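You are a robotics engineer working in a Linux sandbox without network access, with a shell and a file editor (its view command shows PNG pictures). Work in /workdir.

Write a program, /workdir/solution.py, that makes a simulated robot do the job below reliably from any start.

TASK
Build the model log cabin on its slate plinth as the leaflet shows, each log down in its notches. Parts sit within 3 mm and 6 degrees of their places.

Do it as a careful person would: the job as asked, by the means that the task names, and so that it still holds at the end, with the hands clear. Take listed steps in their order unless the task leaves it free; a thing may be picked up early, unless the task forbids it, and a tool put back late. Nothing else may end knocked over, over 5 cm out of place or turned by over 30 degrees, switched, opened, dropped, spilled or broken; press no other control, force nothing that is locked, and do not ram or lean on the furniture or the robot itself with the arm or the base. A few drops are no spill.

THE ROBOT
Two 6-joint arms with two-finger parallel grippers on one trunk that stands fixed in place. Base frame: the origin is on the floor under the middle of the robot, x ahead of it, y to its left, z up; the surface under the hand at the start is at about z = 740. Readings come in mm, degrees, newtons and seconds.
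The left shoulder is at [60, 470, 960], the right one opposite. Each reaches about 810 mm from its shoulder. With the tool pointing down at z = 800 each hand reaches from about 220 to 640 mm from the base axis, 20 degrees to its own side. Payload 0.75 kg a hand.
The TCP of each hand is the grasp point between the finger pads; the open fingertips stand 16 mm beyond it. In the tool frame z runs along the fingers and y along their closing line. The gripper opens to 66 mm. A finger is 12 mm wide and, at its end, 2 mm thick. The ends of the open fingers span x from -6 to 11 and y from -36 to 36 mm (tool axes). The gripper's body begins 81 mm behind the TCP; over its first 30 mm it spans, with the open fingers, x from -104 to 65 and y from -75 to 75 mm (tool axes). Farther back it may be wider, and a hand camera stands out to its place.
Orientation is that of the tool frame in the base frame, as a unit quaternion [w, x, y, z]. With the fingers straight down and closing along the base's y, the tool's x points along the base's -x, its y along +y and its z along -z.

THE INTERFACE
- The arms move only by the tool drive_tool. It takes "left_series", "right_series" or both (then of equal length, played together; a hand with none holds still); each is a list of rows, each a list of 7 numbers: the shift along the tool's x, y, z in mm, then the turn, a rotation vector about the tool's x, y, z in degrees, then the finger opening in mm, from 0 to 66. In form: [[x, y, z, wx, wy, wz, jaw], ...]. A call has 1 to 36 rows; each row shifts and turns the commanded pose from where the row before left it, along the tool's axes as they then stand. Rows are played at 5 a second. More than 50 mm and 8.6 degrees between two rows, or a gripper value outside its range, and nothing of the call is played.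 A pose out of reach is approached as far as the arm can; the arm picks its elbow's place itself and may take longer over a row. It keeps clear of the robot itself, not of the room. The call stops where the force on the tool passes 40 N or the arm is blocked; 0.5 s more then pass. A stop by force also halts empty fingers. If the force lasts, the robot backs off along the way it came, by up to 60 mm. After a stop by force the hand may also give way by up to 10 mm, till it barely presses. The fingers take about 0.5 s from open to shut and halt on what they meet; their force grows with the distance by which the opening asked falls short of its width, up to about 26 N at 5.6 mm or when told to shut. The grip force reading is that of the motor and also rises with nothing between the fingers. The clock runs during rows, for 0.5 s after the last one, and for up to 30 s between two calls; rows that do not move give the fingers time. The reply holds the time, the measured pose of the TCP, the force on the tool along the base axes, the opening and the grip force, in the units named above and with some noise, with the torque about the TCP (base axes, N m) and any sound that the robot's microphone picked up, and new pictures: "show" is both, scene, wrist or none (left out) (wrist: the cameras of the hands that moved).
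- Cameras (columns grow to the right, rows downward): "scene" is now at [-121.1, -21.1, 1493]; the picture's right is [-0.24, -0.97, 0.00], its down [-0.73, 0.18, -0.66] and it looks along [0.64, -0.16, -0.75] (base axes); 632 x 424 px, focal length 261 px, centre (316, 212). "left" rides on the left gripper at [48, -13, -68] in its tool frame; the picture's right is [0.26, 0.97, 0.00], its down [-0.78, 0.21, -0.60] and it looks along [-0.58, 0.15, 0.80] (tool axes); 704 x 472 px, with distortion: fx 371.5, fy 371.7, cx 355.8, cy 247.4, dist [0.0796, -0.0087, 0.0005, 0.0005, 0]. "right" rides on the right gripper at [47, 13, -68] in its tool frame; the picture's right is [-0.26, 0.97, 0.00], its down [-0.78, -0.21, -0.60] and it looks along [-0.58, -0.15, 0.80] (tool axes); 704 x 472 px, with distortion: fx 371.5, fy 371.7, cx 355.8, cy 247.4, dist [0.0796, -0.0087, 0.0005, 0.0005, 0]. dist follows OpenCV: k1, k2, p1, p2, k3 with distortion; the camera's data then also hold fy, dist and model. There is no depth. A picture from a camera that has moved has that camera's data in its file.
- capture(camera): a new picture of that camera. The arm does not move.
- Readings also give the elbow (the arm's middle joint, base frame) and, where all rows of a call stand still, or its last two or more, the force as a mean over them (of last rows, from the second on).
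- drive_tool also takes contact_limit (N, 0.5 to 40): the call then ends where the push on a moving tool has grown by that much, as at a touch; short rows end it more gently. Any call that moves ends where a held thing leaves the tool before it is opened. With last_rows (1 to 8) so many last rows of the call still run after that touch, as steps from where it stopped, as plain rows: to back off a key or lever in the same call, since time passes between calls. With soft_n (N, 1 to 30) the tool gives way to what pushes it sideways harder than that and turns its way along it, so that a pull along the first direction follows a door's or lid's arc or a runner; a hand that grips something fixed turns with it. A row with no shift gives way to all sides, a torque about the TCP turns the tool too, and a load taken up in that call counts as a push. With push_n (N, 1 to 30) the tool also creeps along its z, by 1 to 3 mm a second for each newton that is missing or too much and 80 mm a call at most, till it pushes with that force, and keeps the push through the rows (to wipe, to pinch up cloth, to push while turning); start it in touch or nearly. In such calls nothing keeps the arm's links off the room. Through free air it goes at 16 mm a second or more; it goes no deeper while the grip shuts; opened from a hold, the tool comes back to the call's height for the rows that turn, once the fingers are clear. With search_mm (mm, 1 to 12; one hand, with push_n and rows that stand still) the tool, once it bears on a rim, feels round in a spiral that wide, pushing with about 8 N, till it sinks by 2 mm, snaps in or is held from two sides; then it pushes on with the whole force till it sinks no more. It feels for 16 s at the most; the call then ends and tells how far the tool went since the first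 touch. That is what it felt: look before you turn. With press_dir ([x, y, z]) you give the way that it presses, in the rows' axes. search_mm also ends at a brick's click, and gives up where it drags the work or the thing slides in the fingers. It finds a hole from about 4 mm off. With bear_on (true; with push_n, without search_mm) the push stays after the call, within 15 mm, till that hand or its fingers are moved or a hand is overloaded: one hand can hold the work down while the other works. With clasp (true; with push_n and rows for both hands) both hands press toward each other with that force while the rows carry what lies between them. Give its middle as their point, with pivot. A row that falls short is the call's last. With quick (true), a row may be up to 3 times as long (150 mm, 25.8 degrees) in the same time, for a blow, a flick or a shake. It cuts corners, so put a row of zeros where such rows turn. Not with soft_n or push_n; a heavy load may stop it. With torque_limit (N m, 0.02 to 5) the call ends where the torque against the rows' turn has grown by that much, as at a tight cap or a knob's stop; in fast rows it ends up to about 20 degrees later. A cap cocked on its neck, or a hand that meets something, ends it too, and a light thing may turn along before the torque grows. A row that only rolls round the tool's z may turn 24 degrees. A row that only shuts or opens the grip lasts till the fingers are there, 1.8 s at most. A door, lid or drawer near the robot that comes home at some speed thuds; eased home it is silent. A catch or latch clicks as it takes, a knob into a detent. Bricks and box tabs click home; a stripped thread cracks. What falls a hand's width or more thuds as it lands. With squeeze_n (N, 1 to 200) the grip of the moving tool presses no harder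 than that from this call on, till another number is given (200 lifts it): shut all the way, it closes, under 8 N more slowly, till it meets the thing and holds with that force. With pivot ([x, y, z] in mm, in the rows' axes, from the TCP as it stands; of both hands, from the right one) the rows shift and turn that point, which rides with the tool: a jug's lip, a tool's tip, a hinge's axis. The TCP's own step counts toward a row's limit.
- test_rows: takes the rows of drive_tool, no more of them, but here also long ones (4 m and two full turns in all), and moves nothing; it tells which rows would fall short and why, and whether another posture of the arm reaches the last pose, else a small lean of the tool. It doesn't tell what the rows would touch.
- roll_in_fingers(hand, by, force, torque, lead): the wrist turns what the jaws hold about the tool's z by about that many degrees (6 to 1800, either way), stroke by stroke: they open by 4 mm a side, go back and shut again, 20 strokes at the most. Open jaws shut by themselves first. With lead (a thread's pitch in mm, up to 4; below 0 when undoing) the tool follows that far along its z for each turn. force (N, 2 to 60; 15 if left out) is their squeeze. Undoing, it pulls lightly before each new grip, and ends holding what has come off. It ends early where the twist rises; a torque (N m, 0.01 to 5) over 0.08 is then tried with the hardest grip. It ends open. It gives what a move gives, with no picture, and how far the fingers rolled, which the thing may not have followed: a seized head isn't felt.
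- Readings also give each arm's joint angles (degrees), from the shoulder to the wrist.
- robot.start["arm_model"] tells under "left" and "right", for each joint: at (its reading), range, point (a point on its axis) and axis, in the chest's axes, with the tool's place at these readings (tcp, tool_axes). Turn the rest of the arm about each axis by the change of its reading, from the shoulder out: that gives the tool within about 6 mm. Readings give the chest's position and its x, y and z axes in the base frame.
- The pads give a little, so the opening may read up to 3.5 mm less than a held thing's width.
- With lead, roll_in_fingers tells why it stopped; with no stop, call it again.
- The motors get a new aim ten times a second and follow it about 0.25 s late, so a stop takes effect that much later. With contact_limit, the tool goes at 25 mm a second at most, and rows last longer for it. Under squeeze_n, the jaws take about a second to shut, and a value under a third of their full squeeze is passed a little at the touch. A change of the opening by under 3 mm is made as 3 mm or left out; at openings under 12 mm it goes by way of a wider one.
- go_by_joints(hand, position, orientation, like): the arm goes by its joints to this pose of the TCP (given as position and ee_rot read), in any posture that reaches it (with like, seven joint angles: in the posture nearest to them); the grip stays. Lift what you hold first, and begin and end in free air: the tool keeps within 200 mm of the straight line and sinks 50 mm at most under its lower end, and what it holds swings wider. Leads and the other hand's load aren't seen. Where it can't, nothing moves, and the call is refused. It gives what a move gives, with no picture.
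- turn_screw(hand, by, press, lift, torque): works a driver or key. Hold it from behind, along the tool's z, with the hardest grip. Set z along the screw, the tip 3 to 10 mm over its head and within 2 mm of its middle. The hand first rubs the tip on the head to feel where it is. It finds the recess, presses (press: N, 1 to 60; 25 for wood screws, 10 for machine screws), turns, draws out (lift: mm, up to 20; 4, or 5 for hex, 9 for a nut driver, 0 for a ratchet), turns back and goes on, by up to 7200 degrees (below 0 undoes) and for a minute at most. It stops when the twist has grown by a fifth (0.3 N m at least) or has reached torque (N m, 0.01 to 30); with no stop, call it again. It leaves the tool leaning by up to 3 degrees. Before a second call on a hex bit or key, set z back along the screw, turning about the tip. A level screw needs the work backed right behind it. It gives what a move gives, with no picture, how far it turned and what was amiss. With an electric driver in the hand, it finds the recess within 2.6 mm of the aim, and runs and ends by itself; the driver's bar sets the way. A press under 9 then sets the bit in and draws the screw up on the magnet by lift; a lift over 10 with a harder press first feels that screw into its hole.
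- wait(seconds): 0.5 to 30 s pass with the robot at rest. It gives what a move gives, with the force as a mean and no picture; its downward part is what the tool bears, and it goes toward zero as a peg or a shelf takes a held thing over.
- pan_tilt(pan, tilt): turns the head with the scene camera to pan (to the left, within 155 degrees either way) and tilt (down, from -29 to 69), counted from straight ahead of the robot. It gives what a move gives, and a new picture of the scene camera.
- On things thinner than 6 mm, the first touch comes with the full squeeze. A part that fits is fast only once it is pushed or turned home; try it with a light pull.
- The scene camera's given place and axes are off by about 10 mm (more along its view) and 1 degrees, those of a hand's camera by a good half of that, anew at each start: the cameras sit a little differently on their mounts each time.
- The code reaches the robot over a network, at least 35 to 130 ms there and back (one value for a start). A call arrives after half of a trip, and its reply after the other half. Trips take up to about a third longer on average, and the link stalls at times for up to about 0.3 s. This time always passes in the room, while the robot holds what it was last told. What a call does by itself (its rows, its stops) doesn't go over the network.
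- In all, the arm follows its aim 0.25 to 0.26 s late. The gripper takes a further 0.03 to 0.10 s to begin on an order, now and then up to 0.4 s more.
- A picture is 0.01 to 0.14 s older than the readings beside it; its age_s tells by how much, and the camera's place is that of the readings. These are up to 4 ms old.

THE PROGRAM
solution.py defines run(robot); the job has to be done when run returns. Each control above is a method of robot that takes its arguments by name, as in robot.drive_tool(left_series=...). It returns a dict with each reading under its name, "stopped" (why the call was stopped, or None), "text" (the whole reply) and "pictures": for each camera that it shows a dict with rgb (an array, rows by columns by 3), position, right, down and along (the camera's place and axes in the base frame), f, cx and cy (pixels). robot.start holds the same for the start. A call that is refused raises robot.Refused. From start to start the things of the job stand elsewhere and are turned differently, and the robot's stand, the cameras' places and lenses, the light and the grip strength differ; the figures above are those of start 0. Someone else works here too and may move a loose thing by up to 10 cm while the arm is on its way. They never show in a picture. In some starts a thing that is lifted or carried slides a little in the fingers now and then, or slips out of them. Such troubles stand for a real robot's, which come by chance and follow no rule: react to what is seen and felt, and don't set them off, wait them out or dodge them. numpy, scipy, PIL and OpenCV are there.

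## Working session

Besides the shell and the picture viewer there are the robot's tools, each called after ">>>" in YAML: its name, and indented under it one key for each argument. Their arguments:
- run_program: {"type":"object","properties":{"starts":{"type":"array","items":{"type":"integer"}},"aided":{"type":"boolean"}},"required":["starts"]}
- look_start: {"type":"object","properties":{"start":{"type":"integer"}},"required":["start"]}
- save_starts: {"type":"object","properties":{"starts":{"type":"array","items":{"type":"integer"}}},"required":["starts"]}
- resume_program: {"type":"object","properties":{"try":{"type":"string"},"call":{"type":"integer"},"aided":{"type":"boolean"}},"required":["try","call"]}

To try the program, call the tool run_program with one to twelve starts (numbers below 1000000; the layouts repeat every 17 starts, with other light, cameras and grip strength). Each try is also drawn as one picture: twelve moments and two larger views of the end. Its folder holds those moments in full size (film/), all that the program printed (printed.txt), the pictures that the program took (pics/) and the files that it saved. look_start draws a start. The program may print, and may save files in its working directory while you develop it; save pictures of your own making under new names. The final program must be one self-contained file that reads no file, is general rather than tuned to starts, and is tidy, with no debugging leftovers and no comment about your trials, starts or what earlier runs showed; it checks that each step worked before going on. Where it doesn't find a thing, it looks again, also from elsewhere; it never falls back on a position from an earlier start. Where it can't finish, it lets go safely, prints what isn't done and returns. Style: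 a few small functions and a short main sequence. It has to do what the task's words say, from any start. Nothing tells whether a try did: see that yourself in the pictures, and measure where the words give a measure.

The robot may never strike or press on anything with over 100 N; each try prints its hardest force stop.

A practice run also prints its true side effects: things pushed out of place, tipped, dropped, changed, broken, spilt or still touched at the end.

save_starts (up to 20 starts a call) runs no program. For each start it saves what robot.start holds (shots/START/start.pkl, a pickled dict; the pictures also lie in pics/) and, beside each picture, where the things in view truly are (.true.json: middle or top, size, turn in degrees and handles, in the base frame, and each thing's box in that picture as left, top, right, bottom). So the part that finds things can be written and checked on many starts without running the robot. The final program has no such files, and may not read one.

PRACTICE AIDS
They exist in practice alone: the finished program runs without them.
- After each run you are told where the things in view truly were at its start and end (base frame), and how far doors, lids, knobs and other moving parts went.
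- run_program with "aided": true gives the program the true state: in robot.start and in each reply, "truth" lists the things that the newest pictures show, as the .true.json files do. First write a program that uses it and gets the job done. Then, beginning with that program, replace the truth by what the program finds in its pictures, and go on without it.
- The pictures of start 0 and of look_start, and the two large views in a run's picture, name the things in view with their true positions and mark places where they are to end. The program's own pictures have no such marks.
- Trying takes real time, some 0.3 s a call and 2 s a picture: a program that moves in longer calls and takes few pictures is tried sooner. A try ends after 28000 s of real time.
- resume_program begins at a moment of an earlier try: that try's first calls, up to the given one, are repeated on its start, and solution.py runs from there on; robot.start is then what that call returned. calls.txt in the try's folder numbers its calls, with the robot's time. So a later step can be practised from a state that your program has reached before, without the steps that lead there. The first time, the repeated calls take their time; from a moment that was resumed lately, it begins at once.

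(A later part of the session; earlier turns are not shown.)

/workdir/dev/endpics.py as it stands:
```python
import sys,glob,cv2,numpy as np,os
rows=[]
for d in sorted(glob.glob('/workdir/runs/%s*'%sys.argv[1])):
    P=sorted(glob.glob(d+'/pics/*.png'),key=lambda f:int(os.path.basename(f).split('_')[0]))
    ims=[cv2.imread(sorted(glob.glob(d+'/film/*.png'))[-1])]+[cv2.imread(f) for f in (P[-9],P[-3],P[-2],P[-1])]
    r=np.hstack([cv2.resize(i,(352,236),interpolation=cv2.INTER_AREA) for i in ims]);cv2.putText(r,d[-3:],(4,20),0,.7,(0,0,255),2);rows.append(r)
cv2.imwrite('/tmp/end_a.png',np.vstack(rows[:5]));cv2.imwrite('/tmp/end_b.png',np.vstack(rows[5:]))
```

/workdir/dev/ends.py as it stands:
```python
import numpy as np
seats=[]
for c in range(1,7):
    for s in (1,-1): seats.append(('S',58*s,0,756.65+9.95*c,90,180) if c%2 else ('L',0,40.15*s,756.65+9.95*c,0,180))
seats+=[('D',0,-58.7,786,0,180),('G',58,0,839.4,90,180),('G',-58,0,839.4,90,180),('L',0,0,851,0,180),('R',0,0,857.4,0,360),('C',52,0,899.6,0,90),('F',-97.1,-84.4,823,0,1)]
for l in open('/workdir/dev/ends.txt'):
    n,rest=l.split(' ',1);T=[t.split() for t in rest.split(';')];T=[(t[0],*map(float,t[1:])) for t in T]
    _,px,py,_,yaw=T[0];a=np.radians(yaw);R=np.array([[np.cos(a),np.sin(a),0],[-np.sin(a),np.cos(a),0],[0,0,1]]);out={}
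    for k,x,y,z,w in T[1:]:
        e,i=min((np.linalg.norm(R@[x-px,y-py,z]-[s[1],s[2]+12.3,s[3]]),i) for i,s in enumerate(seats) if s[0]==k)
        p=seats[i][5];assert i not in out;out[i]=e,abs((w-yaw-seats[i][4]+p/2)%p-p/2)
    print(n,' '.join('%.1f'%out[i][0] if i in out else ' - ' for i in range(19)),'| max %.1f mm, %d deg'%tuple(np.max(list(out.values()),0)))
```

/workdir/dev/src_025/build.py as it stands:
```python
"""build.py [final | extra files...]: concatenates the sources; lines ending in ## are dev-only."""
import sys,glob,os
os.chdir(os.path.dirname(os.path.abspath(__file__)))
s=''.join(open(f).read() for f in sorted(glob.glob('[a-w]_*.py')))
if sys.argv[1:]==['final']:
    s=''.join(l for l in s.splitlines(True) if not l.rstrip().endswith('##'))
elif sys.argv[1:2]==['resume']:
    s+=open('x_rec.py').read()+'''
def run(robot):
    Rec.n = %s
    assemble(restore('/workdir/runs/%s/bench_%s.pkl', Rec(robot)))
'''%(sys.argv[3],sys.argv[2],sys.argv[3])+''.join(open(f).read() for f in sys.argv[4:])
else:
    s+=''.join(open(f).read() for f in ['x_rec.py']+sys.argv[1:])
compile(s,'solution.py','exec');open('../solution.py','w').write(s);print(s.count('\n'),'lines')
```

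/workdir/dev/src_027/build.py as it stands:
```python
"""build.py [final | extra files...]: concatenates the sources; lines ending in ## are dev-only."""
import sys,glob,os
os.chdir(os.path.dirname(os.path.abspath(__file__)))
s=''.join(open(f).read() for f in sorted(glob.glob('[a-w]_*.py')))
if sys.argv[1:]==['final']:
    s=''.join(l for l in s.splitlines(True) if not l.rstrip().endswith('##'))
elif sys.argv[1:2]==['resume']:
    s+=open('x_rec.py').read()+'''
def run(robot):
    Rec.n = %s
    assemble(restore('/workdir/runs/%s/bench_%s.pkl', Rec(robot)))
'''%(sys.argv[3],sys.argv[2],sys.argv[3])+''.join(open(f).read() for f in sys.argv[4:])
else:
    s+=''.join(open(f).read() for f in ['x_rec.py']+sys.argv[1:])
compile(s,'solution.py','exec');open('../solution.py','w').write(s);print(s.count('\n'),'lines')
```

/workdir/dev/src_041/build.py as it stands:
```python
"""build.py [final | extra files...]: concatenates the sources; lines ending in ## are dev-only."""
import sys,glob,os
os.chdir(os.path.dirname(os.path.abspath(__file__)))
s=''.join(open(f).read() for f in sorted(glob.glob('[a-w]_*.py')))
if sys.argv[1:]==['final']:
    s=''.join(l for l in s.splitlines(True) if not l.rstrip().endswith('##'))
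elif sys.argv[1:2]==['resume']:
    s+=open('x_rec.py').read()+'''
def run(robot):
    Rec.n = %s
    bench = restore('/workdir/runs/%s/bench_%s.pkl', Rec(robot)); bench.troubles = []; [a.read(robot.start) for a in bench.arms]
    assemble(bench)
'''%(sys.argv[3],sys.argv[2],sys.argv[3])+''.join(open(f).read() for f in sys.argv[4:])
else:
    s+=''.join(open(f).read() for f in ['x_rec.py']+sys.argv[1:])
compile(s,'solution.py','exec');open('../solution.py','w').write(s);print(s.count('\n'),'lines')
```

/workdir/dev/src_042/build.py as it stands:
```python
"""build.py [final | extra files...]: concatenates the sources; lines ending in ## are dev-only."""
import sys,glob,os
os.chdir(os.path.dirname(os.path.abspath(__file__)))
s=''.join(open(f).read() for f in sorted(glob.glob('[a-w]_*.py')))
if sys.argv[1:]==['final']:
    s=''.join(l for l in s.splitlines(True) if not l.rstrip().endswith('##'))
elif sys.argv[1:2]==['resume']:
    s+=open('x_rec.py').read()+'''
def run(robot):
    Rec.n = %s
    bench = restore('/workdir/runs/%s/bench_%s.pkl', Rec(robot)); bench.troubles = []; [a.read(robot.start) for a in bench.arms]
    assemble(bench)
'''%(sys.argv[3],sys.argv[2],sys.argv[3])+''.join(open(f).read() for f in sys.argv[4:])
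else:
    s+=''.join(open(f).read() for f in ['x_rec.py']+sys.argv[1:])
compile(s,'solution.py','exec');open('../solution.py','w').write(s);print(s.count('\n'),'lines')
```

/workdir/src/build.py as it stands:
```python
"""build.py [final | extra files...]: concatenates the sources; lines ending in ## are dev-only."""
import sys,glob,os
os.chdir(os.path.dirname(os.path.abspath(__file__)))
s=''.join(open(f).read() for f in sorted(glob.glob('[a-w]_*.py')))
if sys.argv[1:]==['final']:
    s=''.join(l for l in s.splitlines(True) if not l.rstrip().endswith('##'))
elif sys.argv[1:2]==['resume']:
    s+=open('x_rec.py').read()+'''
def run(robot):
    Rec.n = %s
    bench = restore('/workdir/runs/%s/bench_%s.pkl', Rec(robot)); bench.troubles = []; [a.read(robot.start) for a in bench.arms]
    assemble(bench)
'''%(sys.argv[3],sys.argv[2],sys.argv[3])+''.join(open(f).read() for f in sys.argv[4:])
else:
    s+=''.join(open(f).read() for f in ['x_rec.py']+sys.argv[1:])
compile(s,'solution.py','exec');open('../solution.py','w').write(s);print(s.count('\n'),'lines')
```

```bash
cd /workdir; grep -v '^left_\|^chest\|^head\|torque\|grip_force' runs/048_start209/out.txt | cut -c1-260
```

```text
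    resync left [-0.16 -0.33 -0.    0.3   0.02 -0.16]
    resync right [ 0.26 -0.41 -0.31 -0.04  0.15  0.23]
a [ 10.37   3.44 112.85  15.28  80.35   3.71] b [  57.35   18.57   94.86  -15.8    77.71 -118.98]
rise 0 True 0.11 s [145.02 179.84  77.42  24.31  -5.16  85.6  354.76] every row is in reach
rise 5 True 0.12 s [145.7  180.52  77.42  15.04  -3.55  79.13 354.76] every row is in reach
rise 10 True 0.12 s [145.7  180.52  66.24  15.03  -3.55  79.13 354.76] every row is in reach
rise 16 True 0.13 s [145.7  180.52  67.13  15.07  -3.55  79.95 354.76] every row is in reach
rise 24 True 0.14 s [145.7  180.52  68.86  15.01  -3.55  81.58 354.76] every row is in reach
rise 34 True 0.13 s [145.7  180.52  68.13  15.06  -3.55  80.77 354.76] every row is in reach
at b [-0.06 -0.34  0.84 -0.09 -0.45  0.64] [ 0.06 -0.11 -1.04  0.09  0.3  -0.64]
STOPPED time: 24.5
right_position: [105.9, -422.2, 958.8]
right_ee_rot: [0.444, 0.658, -0.608, -0.01]
right_wrist_force: [3.0, 2.9, -1.0]
right_finger_gap: 29.9
right_joint angles: [45.9, -13.1, 0.0, 141.5, 0.0, 104.5, -48.6]
right_elbow: [53.0, -477.0, 1266.2]
right hand out of reach, approached as far as the arm can: row 15 (row 15: the arm would meet the robot's body; short by 4.0 mm and 2.0 degrees)
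right joints allow a turn about the tool's z of: [30.0, -20.0]
FAILED right hand out of reach, approached as far as the arm can [ 46.01  -1.94 130.21   0.03 104.47 -48.52]
    resync right [-0.02 -0.68 -0.29  0.09 -0.05 -0.04]
    resync left [-0.12 -0.38 -0.14 -0.12  0.    0.  ]
home True [-0.22 -0.57 -0.86 -0.17 -0.17  0.29]
STOPPED time: 39.7
right_position: [111.1, -415.6, 949.8]
right_ee_rot: [0.413, 0.663, -0.625, -0.008]
right_wrist_force: [3.1, 2.7, -1.7]
right_finger_gap: 38.1
right_joint angles: [46.0, -13.4, 0.0, 141.3, 0.3, 100.9, -47.6]
right_elbow: [52.1, -478.1, 1266.0]
right hand out of reach, approached as far as the arm can: row 15 (row 15: the arm would meet the robot's body; short by 10.0 mm and 6.0 degrees)
right joints allow a turn about the tool's z of: [0.0, -120.0]
FAILED right hand out of reach, approached as far as the arm can [ 45.96  -2.27 130.11   0.29 100.93 -47.49]
    slack [-0.  0. -1.] [-0.03 -1.12 -0.37  0.01  0.01  0.06] [ 111.  -415.7  949.7]
    slack [-0.  0. -1.] [ 0.06 -1.07 -0.53 -0.02 -0.01  0.16] [ 110.9 -415.8  949.8]
    slack [-0.  0. -1.] [-0.06 -1.06 -0.66  0.13 -0.    0.08] [ 111.2 -416.   949.8]
    slack [-0.  0. -1.] [ 0.01 -1.07 -0.79  0.22 -0.04  0.23] [ 111.5 -416.3  949.9]
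    slack [-0.  0. -1.] [-0.09 -1.06 -0.88  0.28 -0.05  0.2 ] [ 111.7 -416.2  950. ]
    slack [-0.  0. -1.] [ 0.01 -1.09 -0.85  0.25 -0.08  0.3 ] [ 112.3 -415.6  950.3]
    creep 3.1 -> 5.4 owed 0.0 [-0.77  0.06  0.56 -0.23  0.37 -0.31]
    creep 3.0 -> 2.8 owed 0.0 [-0.69  0.17  0.41 -0.3   0.44 -0.31]
    creep 2.8 -> 0.1 owed 0.0 [-0.16  0.19 -0.03 -0.45  0.29 -0.21]
    creep 22.5 -> 12.9 owed 0.0 [-0.08 -0.78  0.71 -0.52  0.36 -0.21]
    creep 12.9 -> 0.1 owed 0.0 [ 0.06 -1.19  0.92 -0.52  0.17 -0.24]
    resync right [-0.19 -0.72 -0.76  0.11  0.29  0.53]
    resync left [-0.07 -0.29 -0.52 -0.01  0.02 -0.29]
home True [-0.01 -0.64 -0.91  0.04 -0.17  0.32]
END
```

```bash
cd /workdir/src && python build.py final && cd .. && python dev/lint.py; diff dev/final_043.py solution.py; cp solution.py dev/final_049.py; md5sum solution.py
```

```text
1653 lines
long place 24
undefined set()
lines 1653 over 120: 50 max 135
["print(f'Trouble: {trouble}')", "print('Not in place: ' + ', '.join(left) if left else 'The cabin is built.')"]
408c408
<         """Drives through these aims, and checks that nothing stopped the arm and that the load is still held."""
---
>         """Drives through these aims, and checks that no row was stopped or fell short and that the load is still held."""
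414c414,415
<             self.aim = self.q - SAG if reply['stopped'] else leg[-1]
---
>             stop = reply['stopped'] or next((key for key in reply if 'out of reach' in key), None)
>             self.aim = self.q - SAG if stop else leg[-1]
418,419c419,420
<             if reply['stopped']:
<                 raise Failed(f'the {self.name} arm stopped: {reply["stopped"]}')
---
>             if stop:
>                 raise Failed(stop)
870,872c871,873
<             if (tried[-1][0] > need).all():
<                 break
<         leeway, way = max(tried, key=lambda t: min(t[0] - need))
---
>             if (tried[-1][0] > need).all() and arm.allows(way):
>                 return way
>         leeway, way = max(tried, key=lambda t: min(0, *(t[0] - need)))
cf30191e617b6755687e3f6432e8b9d5  solution.py
```

>>> run_program:
  starts: [218,219,220,221,222,223,224,225,226]
  aided: false

```text
start 218: the program ran to its end; ended at 2173 s after 1832 calls; force stops 0; side effects: none; picture: runs/049_start218/film.png
truly, at the start (base frame, mm): cabin plinth middle [427.0, -117.0, 757.0], turned -88.0 degrees; short log middle [271.0, -355.0, 759.0], turned -86.0 degrees; long log middle [274.0, 250.0, 759.0], turned -87.0 degrees; short log middle [322.0, -352.0, 759.0], turned -86.0 degrees; long log middle [326.0, 253.0, 759.0], turned -87.0 degrees; short log middle [374.0, -348.0, 759.0], turned -86.0 degrees; long log middle [378.0, 256.0, 759.0], turned -87.0 degrees; short log middle [426.0, -344.0, 759.0], turned -86.0 degrees; long log middle [430.0, 259.0, 759.0], turned -87.0 degrees; short log middle [478.0, -341.0, 759.0], turned -86.0 degrees; long log middle [482.0, 262.0, 759.0], turned -87.0 degrees; short log middle [530.0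, -337.0, 759.0], turned -86.0 degrees; long log middle [575.0, 265.0, 757.0], turned -57.0 degrees; gable middle [281.0, -509.0, 772.0], turned -86.0 degrees; gable middle [333.0, -505.0, 772.0], turned -86.0 degrees; long log middle [492.0, 134.0, 759.0], turned 1.0 degrees
truly, at the end (base frame, mm): cabin plinth middle [427.0, -117.0, 757.0], turned -88.0 degrees; long log middle [478.0, -115.0, 777.0], turned 92.0 degrees; short log middle [440.0, -175.0, 806.0], turned -178.0 degrees; long log middle [479.0, -116.0, 797.0], turned 92.0 degrees; short log middle [442.0, -174.0, 767.0], turned -178.0 degrees; long log middle [479.0, -115.0, 816.0], turned 91.0 degrees; short log middle [441.0, -174.0, 787.0], turned -178.0 degrees; long log middle [399.0, -118.0, 816.0], turned -88.0 degrees; short log middle [437.0, -59.0, 787.0], turned -178.0 degrees; long log middle [399.0, -119.0, 797.0], turned -88.0 degrees; short log middle [437.0, -59.0, 767.0], turned -178.0 degrees; long log middle [399.0, -119.0, 777.0], turned -88.0 degrees; toy door middle [380.0, -119.0, 786.0], turned -88.0 degrees; cabin roof middle [439.0, -118.0, 857.0], turned -88.0 degrees; toy chimney middle [440.0, -170.0, 899.0], turned 92.0 degrees; toy flagpole middle [352.0, -23.0, 823.0], turned -130.0 degrees
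The cabin is built.

start 219: the program ran to its end; ended at 2193 s after 1884 calls; force stops 0; side effects: none; picture: runs/049_start219/film.png
truly, at the start (base frame, mm): cabin plinth middle [382.0, -184.0, 757.0], turned 6.0 degrees; short log middle [280.0, -438.0, 759.0], turned -90.0 degrees; long log middle [272.0, 145.0, 759.0], turned -87.0 degrees; short log middle [332.0, -438.0, 759.0], turned -90.0 degrees; long log middle [324.0, 148.0, 759.0], turned -87.0 degrees; short log middle [384.0, -438.0, 759.0], turned -90.0 degrees; long log middle [376.0, 150.0, 759.0], turned -87.0 degrees; short log middle [436.0, -438.0, 759.0], turned -90.0 degrees; long log middle [427.0, 153.0, 759.0], turned -87.0 degrees; short log middle [488.0, -438.0, 759.0], turned -90.0 degrees; long log middle [479.0, 155.0, 759.0], turned -87.0 degrees; short log middle [540.0, -438.0, 759.0], turned -90.0 degrees; long log middle [564.0, 161.0, 758.0], turned 126.0 degrees; gable middle [280.0, -592.0, 772.0], turned -90.0 degrees; gable middle [332.0, -592.0, 772.0], turned -90.0 degrees; long log middle [461.0, 41.0, 759.0], turned -3.0 degrees
truly, at the end (base frame, mm): cabin plinth middle [382.0, -184.0, 757.0], turned 6.0 degrees; short log middle [323.0, -178.0, 806.0], turned -84.0 degrees; long log middle [376.0, -132.0, 777.0], turned -174.0 degrees; long log middle [385.0, -211.0, 777.0], turned -174.0 degrees; short log middle [438.0, -166.0, 767.0], turned -84.0 degrees; long log middle [376.0, -132.0, 797.0], turned -173.0 degrees; short log middle [323.0, -179.0, 767.0], turned -84.0 degrees; long log middle [377.0, -132.0, 816.0], turned 6.0 degrees; long log middle [385.0, -212.0, 816.0], turned 6.0 degrees; short log middle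 [323.0, -178.0, 787.0], turned -84.0 degrees; long log middle [380.0, -172.0, 851.0], turned 6.0 degrees; gable middle [322.0, -179.0, 839.0], turned 96.0 degrees; long log middle [385.0, -211.0, 797.0], turned 6.0 degrees; cabin roof middle [380.0, -173.0, 857.0], turned 6.0 degrees; toy chimney middle [432.0, -167.0, 899.0], turned -174.0 degrees; toy flagpole middle [293.0, -266.0, 823.0], turned -32.0 degrees
Trouble: the left hand lost its part
The cabin is built.

start 220: the program ran to its end; ended at 2077 s after 1782 calls; force stops 0; side effects: none; picture: runs/049_start220/film.png
truly, at the start (base frame, mm): cabin plinth middle [447.0, -215.0, 757.0], turned -97.0 degrees; short log middle [278.0, -434.0, 759.0], turned -94.0 degrees; long log middle [270.0, 148.0, 759.0], turned -87.0 degrees; short log middle [330.0, -437.0, 759.0], turned -94.0 degrees; long log middle [322.0, 150.0, 759.0], turned -87.0 degrees; short log middle [382.0, -441.0, 759.0], turned -94.0 degrees; long log middle [374.0, 152.0, 759.0], turned -87.0 degrees; short log middle [434.0, -444.0, 759.0], turned -94.0 degrees; long log middle [426.0, 155.0, 759.0], turned -87.0 degrees; short log middle [486.0, -447.0, 759.0], turned -94.0 degrees; long log middle [478.0, 157.0, 759.0], turned -87.0 degrees; short log middle [538.0, -450.0, 759.0], turned -94.0 degrees; long log middle [530.0, 159.0, 759.0], turned -87.0 degrees; gable middle [269.0, -588.0, 772.0], turned -94.0 degrees; gable middle [320.0, -591.0, 772.0], turned -94.0 degrees; long log middle [405.0, 32.0, 759.0], turned 3.0 degrees
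truly, at the end (base frame, mm): cabin plinth middle [447.0, -215.0, 757.0], turned -97.0 degrees; short log middle [465.0, -159.0, 806.0], turned 173.0 degrees; long log middle [498.0, -221.0, 797.0], turned -97.0 degrees; short log middle [452.0, -274.0, 767.0], turned 173.0 degrees; long log middle [419.0, -212.0, 777.0], turned -97.0 degrees; short log middle [465.0, -159.0, 767.0], turned 173.0 degrees; long log middle [419.0, -211.0, 797.0], turned -97.0 degrees; short log middle [452.0, -274.0, 787.0], turned 173.0 degrees; long log middle [498.0, -220.0, 816.0], turned -97.0 degrees; short log middle [466.0, -159.0, 787.0], turned 173.0 degrees; short log middle [452.0, -273.0, 806.0], turned 173.0 degrees; long log middle [419.0, -211.0, 816.0], turned 83.0 degrees; gable middle [466.0, -158.0, 839.0], turned 173.0 degrees; long log middle [499.0, -221.0, 777.0], turned 83.0 degrees; toy door middle [401.0, -210.0, 786.0], turned -96.0 degrees; cabin roof middle [459.0, -216.0, 857.0], turned -97.0 degrees
The cabin is built.

start 221: the program ran to its end; ended at 2591 s after 2022 calls; force stops 0; side effects: none; picture: runs/049_start221/film.png
truly, at the start (base frame, mm): cabin plinth middle [436.0, -211.0, 757.0], turned -85.0 degrees; short log middle [278.0, -443.0, 759.0], turned -92.0 degrees; long log middle [269.0, 149.0, 759.0], turned -89.0 degrees; short log middle [330.0, -445.0, 759.0], turned -92.0 degrees; long log middle [323.0, 109.0, 759.0], turned 80.0 degrees; short log middle [382.0, -447.0, 759.0], turned -92.0 degrees; long log middle [373.0, 150.0, 759.0], turned -89.0 degrees; short log middle [433.0, -450.0, 759.0], turned -92.0 degrees; long log middle [425.0, 150.0, 759.0], turned -89.0 degrees; short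 log middle [485.0, -452.0, 759.0], turned -92.0 degrees; long log middle [477.0, 151.0, 759.0], turned -89.0 degrees; short log middle [537.0, -454.0, 759.0], turned -92.0 degrees; long log middle [529.0, 151.0, 759.0], turned -89.0 degrees; gable middle [271.0, -597.0, 772.0], turned -92.0 degrees; gable middle [323.0, -599.0, 772.0], turned -92.0 degrees; long log middle [475.0, 32.0, 759.0], turned -177.0 degrees
truly, at the end (base frame, mm): cabin plinth middle [436.0, -211.0, 757.0], turned -85.0 degrees; short log middle [443.0, -153.0, 806.0], turned -174.0 degrees; long log middle [408.0, -214.0, 777.0], turned -85.0 degrees; short log middle [454.0, -267.0, 806.0], turned -174.0 degrees; long log middle [488.0, -206.0, 777.0], turned 95.0 degrees; short log middle [443.0, -152.0, 787.0], turned -175.0 degrees; long log middle [488.0, -206.0, 797.0], turned -85.0 degrees; short log middle [454.0, -267.0, 767.0], turned -175.0 degrees; long log middle [408.0, -213.0, 797.0], turned 95.0 degrees; short log middle [443.0, -153.0, 767.0], turned -174.0 degrees; long log middle [488.0, -207.0, 816.0], turned 96.0 degrees; short log middle [454.0, -267.0, 787.0], turned -174.0 degrees; long log middle [409.0, -214.0, 816.0], turned 96.0 degrees; gable middle [444.0, -153.0, 839.0], turned -175.0 degrees; long log middle [449.0, -210.0, 851.0], turned 95.0 degrees; toy door middle [390.0, -216.0, 786.0], turned -85.0 degrees
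Trouble: the long log is not where it was
The cabin is built.

start 222: the program ran to its end; ended at 2074 s after 1784 calls; force stops 0; side effects: none; picture: runs/049_start222/film.png
truly, at the start (base frame, mm): cabin plinth middle [416.0, -189.0, 757.0], turned -5.0 degrees; short log middle [270.0, -458.0, 759.0], turned -88.0 degrees; long log middle [261.0, 145.0, 759.0], turned -85.0 degrees; short log middle [322.0, -457.0, 759.0], turned -88.0 degrees; long log middle [313.0, 149.0, 759.0], turned -85.0 degrees; short log middle [374.0, -455.0, 759.0], turned -88.0 degrees; long log middle [365.0, 154.0, 759.0], turned -85.0 degrees; short log middle [426.0, -453.0, 759.0], turned -88.0 degrees; long log middle [417.0, 159.0, 759.0], turned -85.0 degrees; short log middle [478.0, -451.0, 759.0], turned -88.0 degrees; long log middle [468.0, 164.0, 759.0], turned -85.0 degrees; short log middle [530.0, -449.0, 759.0], turned -88.0 degrees; long log middle [520.0, 168.0, 759.0], turned -85.0 degrees; gable middle [275.0, -612.0, 772.0], turned -88.0 degrees; gable middle [327.0, -610.0, 772.0], turned -88.0 degrees; long log middle [402.0, 35.0, 759.0], turned 5.0 degrees
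truly, at the end (base frame, mm): cabin plinth middle [416.0, -189.0, 757.0], turned -5.0 degrees; short log middle [359.0, -173.0, 806.0], turned 85.0 degrees; long log middle [420.0, -137.0, 777.0], turned 175.0 degrees; long log middle [420.0, -138.0, 797.0], turned 175.0 degrees; short log middle [359.0, -173.0, 787.0], turned 85.0 degrees; long log middle [413.0, -217.0, 797.0], turned 176.0 degrees; short log middle [474.0, -182.0, 787.0], turned 85.0 degrees; long log middle [420.0, -138.0, 816.0], turned -4.0 degrees; short log middle [359.0, -172.0, 767.0], turned 85.0 degrees; long log middle [413.0, -217.0, 816.0], turned 175.0 degrees; short log middle [475.0, -182.0, 767.0], turned 85.0 degrees; long log middle [417.0, -177.0, 851.0], turned -5.0 degrees; gable middle [359.0, -173.0, 839.0], turned -95.0 degrees; long log middle [414.0, -217.0, 777.0], turned -5.0 degrees; cabin roof middle [416.0, -177.0, 857.0], turned -5.0 degrees; toy chimney middle [468.0, -182.0, 899.0], turned -4.0 degrees
The cabin is built.

start 223: the program ran to its end; ended at 2466 s after 2025 calls; force stops 0; side effects: none; picture: runs/049_start223/film.png
truly, at the start (base frame, mm): cabin plinth middle [450.0, -311.0, 757.0], turned 174.0 degrees; short log middle [327.0, -549.0, 759.0], turned -93.0 degrees; long log middle [321.0, 83.0, 759.0], turned -97.0 degrees; short log middle [379.0, -551.0, 759.0], turned -93.0 degrees; long log middle [373.0, 77.0, 759.0], turned -97.0 degrees; short log middle [431.0, -554.0, 759.0], turned -93.0 degrees; long log middle [424.0, 71.0, 759.0], turned -97.0 degrees; short log middle [483.0, -556.0, 759.0], turned -93.0 degrees; long log middle [476.0, 65.0, 759.0], turned -97.0 degrees; short log middle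 [535.0, -559.0, 759.0], turned -93.0 degrees; long log middle [527.0, 59.0, 759.0], turned -97.0 degrees; short log middle [587.0, -562.0, 759.0], turned -93.0 degrees; long log middle [579.0, 53.0, 759.0], turned -97.0 degrees; gable middle [320.0, -702.0, 772.0], turned -93.0 degrees; gable middle [372.0, -705.0, 772.0], turned -93.0 degrees; long log middle [436.0, -53.0, 759.0], turned -7.0 degrees
truly, at the end (base frame, mm): cabin plinth middle [450.0, -311.0, 757.0], turned 174.0 degrees; short log middle [507.0, -330.0, 806.0], turned 84.0 degrees; long log middle [453.0, -284.0, 777.0], turned 174.0 degrees; short log middle [392.0, -317.0, 767.0], turned 84.0 degrees; short log middle [392.0, -318.0, 787.0], turned 83.0 degrees; long log middle [453.0, -284.0, 797.0], turned 174.0 degrees; short log middle [507.0, -329.0, 787.0], turned 83.0 degrees; short log middle [392.0, -318.0, 806.0], turned 84.0 degrees; long log middle [454.0, -284.0, 816.0], turned 174.0 degrees; short log middle [507.0, -329.0, 767.0], turned 84.0 degrees; gable middle [392.0, -318.0, 839.0], turned 84.0 degrees; gable middle [507.0, -329.0, 839.0], turned -96.0 degrees; toy door middle [455.0, -265.0, 786.0], turned -6.0 degrees; cabin roof middle [450.0, -324.0, 857.0], turned 174.0 degrees; toy chimney middle [398.0, -318.0, 899.0], turned 85.0 degrees; toy flagpole middle [554.0, -249.0, 823.0], turned -144.0 degrees
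Trouble: the fingers missed the short log
Trouble: the right hand lost its part
The cabin is built.

start 224: the program ran to its end; ended at 2428 s after 1928 calls; force stops 0; side effects: none; picture: runs/049_start224/film.png
truly, at the start (base frame, mm): cabin plinth middle [379.0, -323.0, 757.0], turned -91.0 degrees; short log middle [227.0, -555.0, 759.0], turned -92.0 degrees; long log middle [225.0, 40.0, 759.0], turned -89.0 degrees; short log middle [279.0, -556.0, 759.0], turned -92.0 degrees; long log middle [277.0, 42.0, 759.0], turned -89.0 degrees; short log middle [331.0, -558.0, 759.0], turned -92.0 degrees; long log middle [332.0, 24.0, 759.0], turned 99.0 degrees; short log middle [383.0, -559.0, 759.0], turned -92.0 degrees; long log middle [381.0, 44.0, 759.0], turned -89.0 degrees; short log middle [435.0, -561.0, 759.0], turned -92.0 degrees; long log middle [433.0, 45.0, 759.0], turned -89.0 degrees; short log middle [487.0, -562.0, 759.0], turned -92.0 degrees; long log middle [537.0, 58.0, 750.0], turned 92.0 degrees; gable middle [223.0, -709.0, 772.0], turned -92.0 degrees; gable middle [275.0, -710.0, 772.0], turned -92.0 degrees; long log middle [358.0, -79.0, 759.0], turned 1.0 degrees
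truly, at the end (base frame, mm): cabin plinth middle [379.0, -323.0, 757.0], turned -91.0 degrees; short log middle [393.0, -265.0, 806.0], turned -2.0 degrees; long log middle [351.0, -323.0, 797.0], turned -91.0 degrees; short log middle [390.0, -381.0, 806.0], turned -2.0 degrees; long log middle [431.0, -324.0, 777.0], turned -92.0 degrees; short log middle [393.0, -266.0, 787.0], turned -1.0 degrees; long log middle [351.0, -323.0, 777.0], turned 88.0 degrees; short log middle [390.0, -381.0, 767.0], turned -2.0 degrees; long log middle [431.0, -325.0, 816.0], turned -92.0 degrees; short log middle [393.0, -265.0, 767.0], turned -1.0 degrees; long log middle [351.0, -322.0, 816.0], turned -92.0 degrees; short log middle [390.0, -382.0, 787.0], turned -1.0 degrees; long log middle [392.0, -324.0, 851.0], turned 88.0 degrees; gable middle [394.0, -266.0, 839.0], turned -2.0 degrees; long log middle [431.0, -324.0, 797.0], turned 88.0 degrees; toy door middle [333.0, -322.0, 786.0], turned 89.0 degrees
Trouble: the right hand lost its part
Trouble: the chimney does not show in the hand
The cabin is built.

start 225: the program ran to its end; ended at 2923 s after 2224 calls; force stops 0; side effects: none; picture: runs/049_start225/film.png
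truly, at the start (base frame, mm): cabin plinth middle [431.0, -220.0, 757.0], turned -89.0 degrees; short log middle [280.0, -438.0, 759.0], turned -90.0 degrees; long log middle [270.0, 191.0, 759.0], turned -92.0 degrees; short log middle [332.0, -438.0, 759.0], turned -90.0 degrees; long log middle [322.0, 189.0, 759.0], turned -92.0 degrees; short log middle [384.0, -438.0, 759.0], turned -90.0 degrees; long log middle [374.0, 187.0, 759.0], turned -92.0 degrees; short log middle [436.0, -438.0, 759.0], turned -90.0 degrees; long log middle [426.0, 185.0, 759.0], turned -92.0 degrees; short log middle [488.0, -438.0, 759.0], turned -90.0 degrees; long log middle [478.0, 183.0, 759.0], turned -92.0 degrees; short log middle [540.0, -438.0, 759.0], turned -90.0 degrees; long log middle [565.0, 228.0, 758.0], turned -71.0 degrees; gable middle [280.0, -592.0, 772.0], turned -90.0 degrees; gable middle [332.0, -592.0, 772.0], turned -90.0 degrees; long log middle [395.0, 64.0, 759.0], turned -2.0 degrees
truly, at the end (base frame, mm): cabin plinth middle [431.0, -220.0, 757.0], turned -89.0 degrees; short log middle [442.0, -162.0, 787.0], turned -179.0 degrees; long log middle [483.0, -219.0, 777.0], turned -89.0 degrees; long log middle [483.0, -219.0, 797.0], turned -89.0 degrees; short log middle [442.0, -161.0, 806.0], turned 1.0 degrees; long log middle [403.0, -220.0, 797.0], turned -89.0 degrees; short log middle [444.0, -278.0, 767.0], turned -179.0 degrees; long log middle [483.0, -220.0, 816.0], turned 91.0 degrees; short log middle [442.0, -162.0, 767.0], turned -179.0 degrees; long log middle [403.0, -221.0, 816.0], turned 91.0 degrees; short log middle [444.0, -277.0, 787.0], turned -179.0 degrees; long log middle [444.0, -220.0, 851.0], turned -89.0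 degrees; gable middle [442.0, -162.0, 839.0], turned 1.0 degrees; long log middle [403.0, -220.0, 777.0], turned 91.0 degrees; toy door middle [385.0, -221.0, 786.0], turned -89.0 degrees; cabin roof middle [443.0, -220.0, 857.0], turned -89.0 degrees
Trouble: the short log is not where it was
Trouble: the right hand lost its part
Trouble: the right hand lost its part
The cabin is built.

start 226: the program ran to its end; ended at 2287 s after 1884 calls; force stops 0; side effects: none; picture: runs/049_start226/film.png
truly, at the start (base frame, mm): cabin plinth middle [395.0, -306.0, 757.0], turned 96.0 degrees; short log middle [225.0, -564.0, 759.0], turned -88.0 degrees; long log middle [223.0, 66.0, 759.0], turned -89.0 degrees; short log middle [277.0, -562.0, 759.0], turned -88.0 degrees; long log middle [275.0, 67.0, 759.0], turned -89.0 degrees; short log middle [329.0, -560.0, 759.0], turned -88.0 degrees; long log middle [327.0, 68.0, 759.0], turned -89.0 degrees; short log middle [381.0, -558.0, 759.0], turned -88.0 degrees; long log middle [379.0, 69.0, 759.0], turned -89.0 degrees; short log middle [433.0, -556.0, 759.0], turned -88.0 degrees; long log middle [431.0, 70.0, 759.0], turned -89.0 degrees; short log middle [485.0, -554.0, 759.0], turned -88.0 degrees; long log middle [483.0, 71.0, 759.0], turned -89.0 degrees; gable middle [231.0, -718.0, 772.0], turned -88.0 degrees; gable middle [283.0, -716.0, 772.0], turned -88.0 degrees; long log middle [320.0, -72.0, 759.0], turned 1.0 degrees
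truly, at the end (base frame, mm): cabin plinth middle [395.0, -306.0, 757.0], turned 96.0 degrees; short log middle [389.0, -363.0, 806.0], turned 6.0 degrees; long log middle [423.0, -302.0, 777.0], turned -84.0 degrees; short log middle [377.0, -249.0, 806.0], turned 5.0 degrees; long log middle [344.0, -311.0, 777.0], turned -84.0 degrees; short log middle [378.0, -249.0, 767.0], turned 6.0 degrees; long log middle [343.0, -310.0, 797.0], turned -84.0 degrees; short log middle [390.0, -364.0, 767.0], turned 6.0 degrees; long log middle [423.0, -302.0, 797.0], turned -84.0 degrees; short log middle [377.0, -249.0, 787.0], turned 6.0 degrees; short log middle [389.0, -364.0, 787.0], turned 6.0 degrees; long log middle [384.0, -307.0, 851.0], turned 96.0 degrees; gable middle [378.0, -249.0, 839.0], turned 6.0 degrees; long log middle [423.0, -303.0, 816.0], turned -84.0 degrees; toy door middle [441.0, -301.0, 786.0], turned -85.0 degrees; cabin roof middle [383.0, -306.0, 857.0], turned 95.0 degrees
Trouble: the long log is not where it was
The cabin is built.
```

```bash
cd /workdir
cat >> dev/ends.txt <<'E'
218 P 427 -117 757 -88; L 478 -115 777 92; S 440 -175 806 -178; L 479 -116 797 92; S 442 -174 767 -178; L 479 -115 816 91; S 441 -174 787 -178; L 399 -118 816 -88; S 437 -59 787 -178; L 399 -119 797 -88; S 437 -59 767 -178; L 399 -119 777 -88; D 380 -119 786 -88; R 439 -118 857 -88; C 440 -170 899 92; F 352 -23 823 -130
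219 P 382 -184 757 6; S 323 -178 806 -84; L 376 -132 777 -174; L 385 -211 777 -174; S 438 -166 767 -84; L 376 -132 797 -173; S 323 -179 767 -84; L 377 -132 816 6; L 385 -212 816 6; S 323 -178 787 -84; L 380 -172 851 6; G 322 -179 839 96; L 385 -211 797 6; R 380 -173 857 6; C 432 -167 899 -174; F 293 -266 823 -32
220 P 447 -215 757 -97; S 465 -159 806 173; L 498 -221 797 -97; S 452 -274 767 173; L 419 -212 777 -97; S 465 -159 767 173; L 419 -211 797 -97; S 452 -274 787 173; L 498 -220 816 -97; S 466 -159 787 173; S 452 -273 806 173; L 419 -211 816 83; G 466 -158 839 173; L 499 -221 777 83; D 401 -210 786 -96; R 459 -216 857 -97
221 P 436 -211 757 -85; S 443 -153 806 -174; L 408 -214 777 -85; S 454 -267 806 -174; L 488 -206 777 95; S 443 -152 787 -175; L 488 -206 797 -85; S 454 -267 767 -175; L 408 -213 797 95; S 443 -153 767 -174; L 488 -207 816 96; S 454 -267 787 -174; L 409 -214 816 96; G 444 -153 839 -175; L 449 -210 851 95; D 390 -216 786 -85
222 P 416 -189 757 -5; S 359 -173 806 85; L 420 -137 777 175; L 420 -138 797 175; S 359 -173 787 85; L 413 -217 797 176; S 474 -182 787 85; L 420 -138 816 -4; S 359 -172 767 85; L 413 -217 816 175; S 475 -182 767 85; L 417 -177 851 -5; G 359 -173 839 -95; L 414 -217 777 -5; R 416 -177 857 -5; C 468 -182 899 -4
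223 P 450 -311 757 174; S 507 -330 806 84; L 453 -284 777 174; S 392 -317 767 84; S 392 -318 787 83; L 453 -284 797 174; S 507 -329 787 83; S 392 -318 806 84; L 454 -284 816 174; S 507 -329 767 84; G 392 -318 839 84; G 507 -329 839 -96; D 455 -265 786 -6; R 450 -324 857 174; C 398 -318 899 85; F 554 -249 823 -144
224 P 379 -323 757 -91; S 393 -265 806 -2; L 351 -323 797 -91; S 390 -381 806 -2; L 431 -324 777 -92; S 393 -266 787 -1; L 351 -323 777 88; S 390 -381 767 -2; L 431 -325 816 -92; S 393 -265 767 -1; L 351 -322 816 -92; S 390 -382 787 -1; L 392 -324 851 88; G 394 -266 839 -2; L 431 -324 797 88; D 333 -322 786 89
225 P 431 -220 757 -89; S 442 -162 787 -179; L 483 -219 777 -89; L 483 -219 797 -89; S 442 -161 806 1; L 403 -220 797 -89; S 444 -278 767 -179; L 483 -220 816 91; S 442 -162 767 -179; L 403 -221 816 91; S 444 -277 787 -179; L 444 -220 851 -89; G 442 -162 839 1; L 403 -220 777 91; D 385 -221 786 -89; R 443 -220 857 -89
226 P 395 -306 757 96; S 389 -363 806 6; L 423 -302 777 -84; S 377 -249 806 5; L 344 -311 777 -84; S 378 -249 767 6; L 343 -310 797 -84; S 390 -364 767 6; L 423 -302 797 -84; S 377 -249 787 6; S 389 -364 787 6; L 384 -307 851 96; G 378 -249 839 6; L 423 -303 816 -84; D 441 -301 786 -85; R 383 -306 857 95
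E
python dev/ends.py | tail -9; python dev/endpics.py 049; python - <<'E'
import cv2,numpy as np
a=np.vstack([cv2.imread('/tmp/end_a.png'),cv2.imread('/tmp/end_b.png')]);a=np.hstack([a[:,:704],a[:,1056:1408]]);a=np.vstack([a,0*a[:236]])
cv2.imwrite('/tmp/end.png',cv2.resize(np.hstack([a[:1180],a[1180:]]),None,fx=.85,fy=.85,interpolation=cv2.INTER_AREA))
E
```

```text
218 1.0 0.6 1.5 1.1 0.8 0.7 1.1 1.2 1.5  -  0.6 0.4 0.7  -   -   -  1.5 1.9 0.7 | max 1.9 mm, 1 deg
219 0.6 1.2 0.7 0.8  -  0.5 0.8 0.9  -  0.4 0.6 0.5  -   -  1.6 0.8 1.5 1.0 0.1 | max 1.6 mm, 1 deg
220 0.4 1.3 0.6 0.7 0.5 0.6 1.3 0.9 1.1 1.3 1.8 0.8 0.7  -  1.1  -  0.7  -   -  | max 1.8 mm, 1 deg
221 1.1 1.0 0.7 0.8 1.1 0.6 0.7 0.7 1.1 1.0 0.7 1.0 1.0  -  1.2 0.8  -   -   -  | max 1.2 mm, 1 deg
222 0.5 0.6 0.8 0.7 1.0 1.4 1.5 0.8  -  1.4 1.4 0.7  -   -  1.4 0.3 1.2 1.3  -  | max 1.5 mm, 1 deg
223 1.1 0.8  -  0.8 1.4 0.8  -  0.9 1.3 1.0  -  1.3 0.2 1.3 0.8  -  1.5 1.2 0.5 | max 1.5 mm, 1 deg
224 0.5 0.8 0.6 0.7 1.0 1.2 0.7 0.8 0.5 0.8 1.2 0.6 0.4  -  1.9 1.1  -   -   -  | max 1.9 mm, 1 deg
225 0.6 0.5 0.6 0.7 1.0 0.6 0.7 0.8  -  0.9 1.1 0.6 0.4  -  0.5 0.7 0.5  -   -  | max 1.1 mm, 0 deg
226 1.5 1.6 1.3 1.2 0.8 1.1 1.6 1.3 0.8 2.0  -  0.5 0.2 1.5  -  1.3 1.4  -   -  | max 2.0 mm, 1 deg
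```

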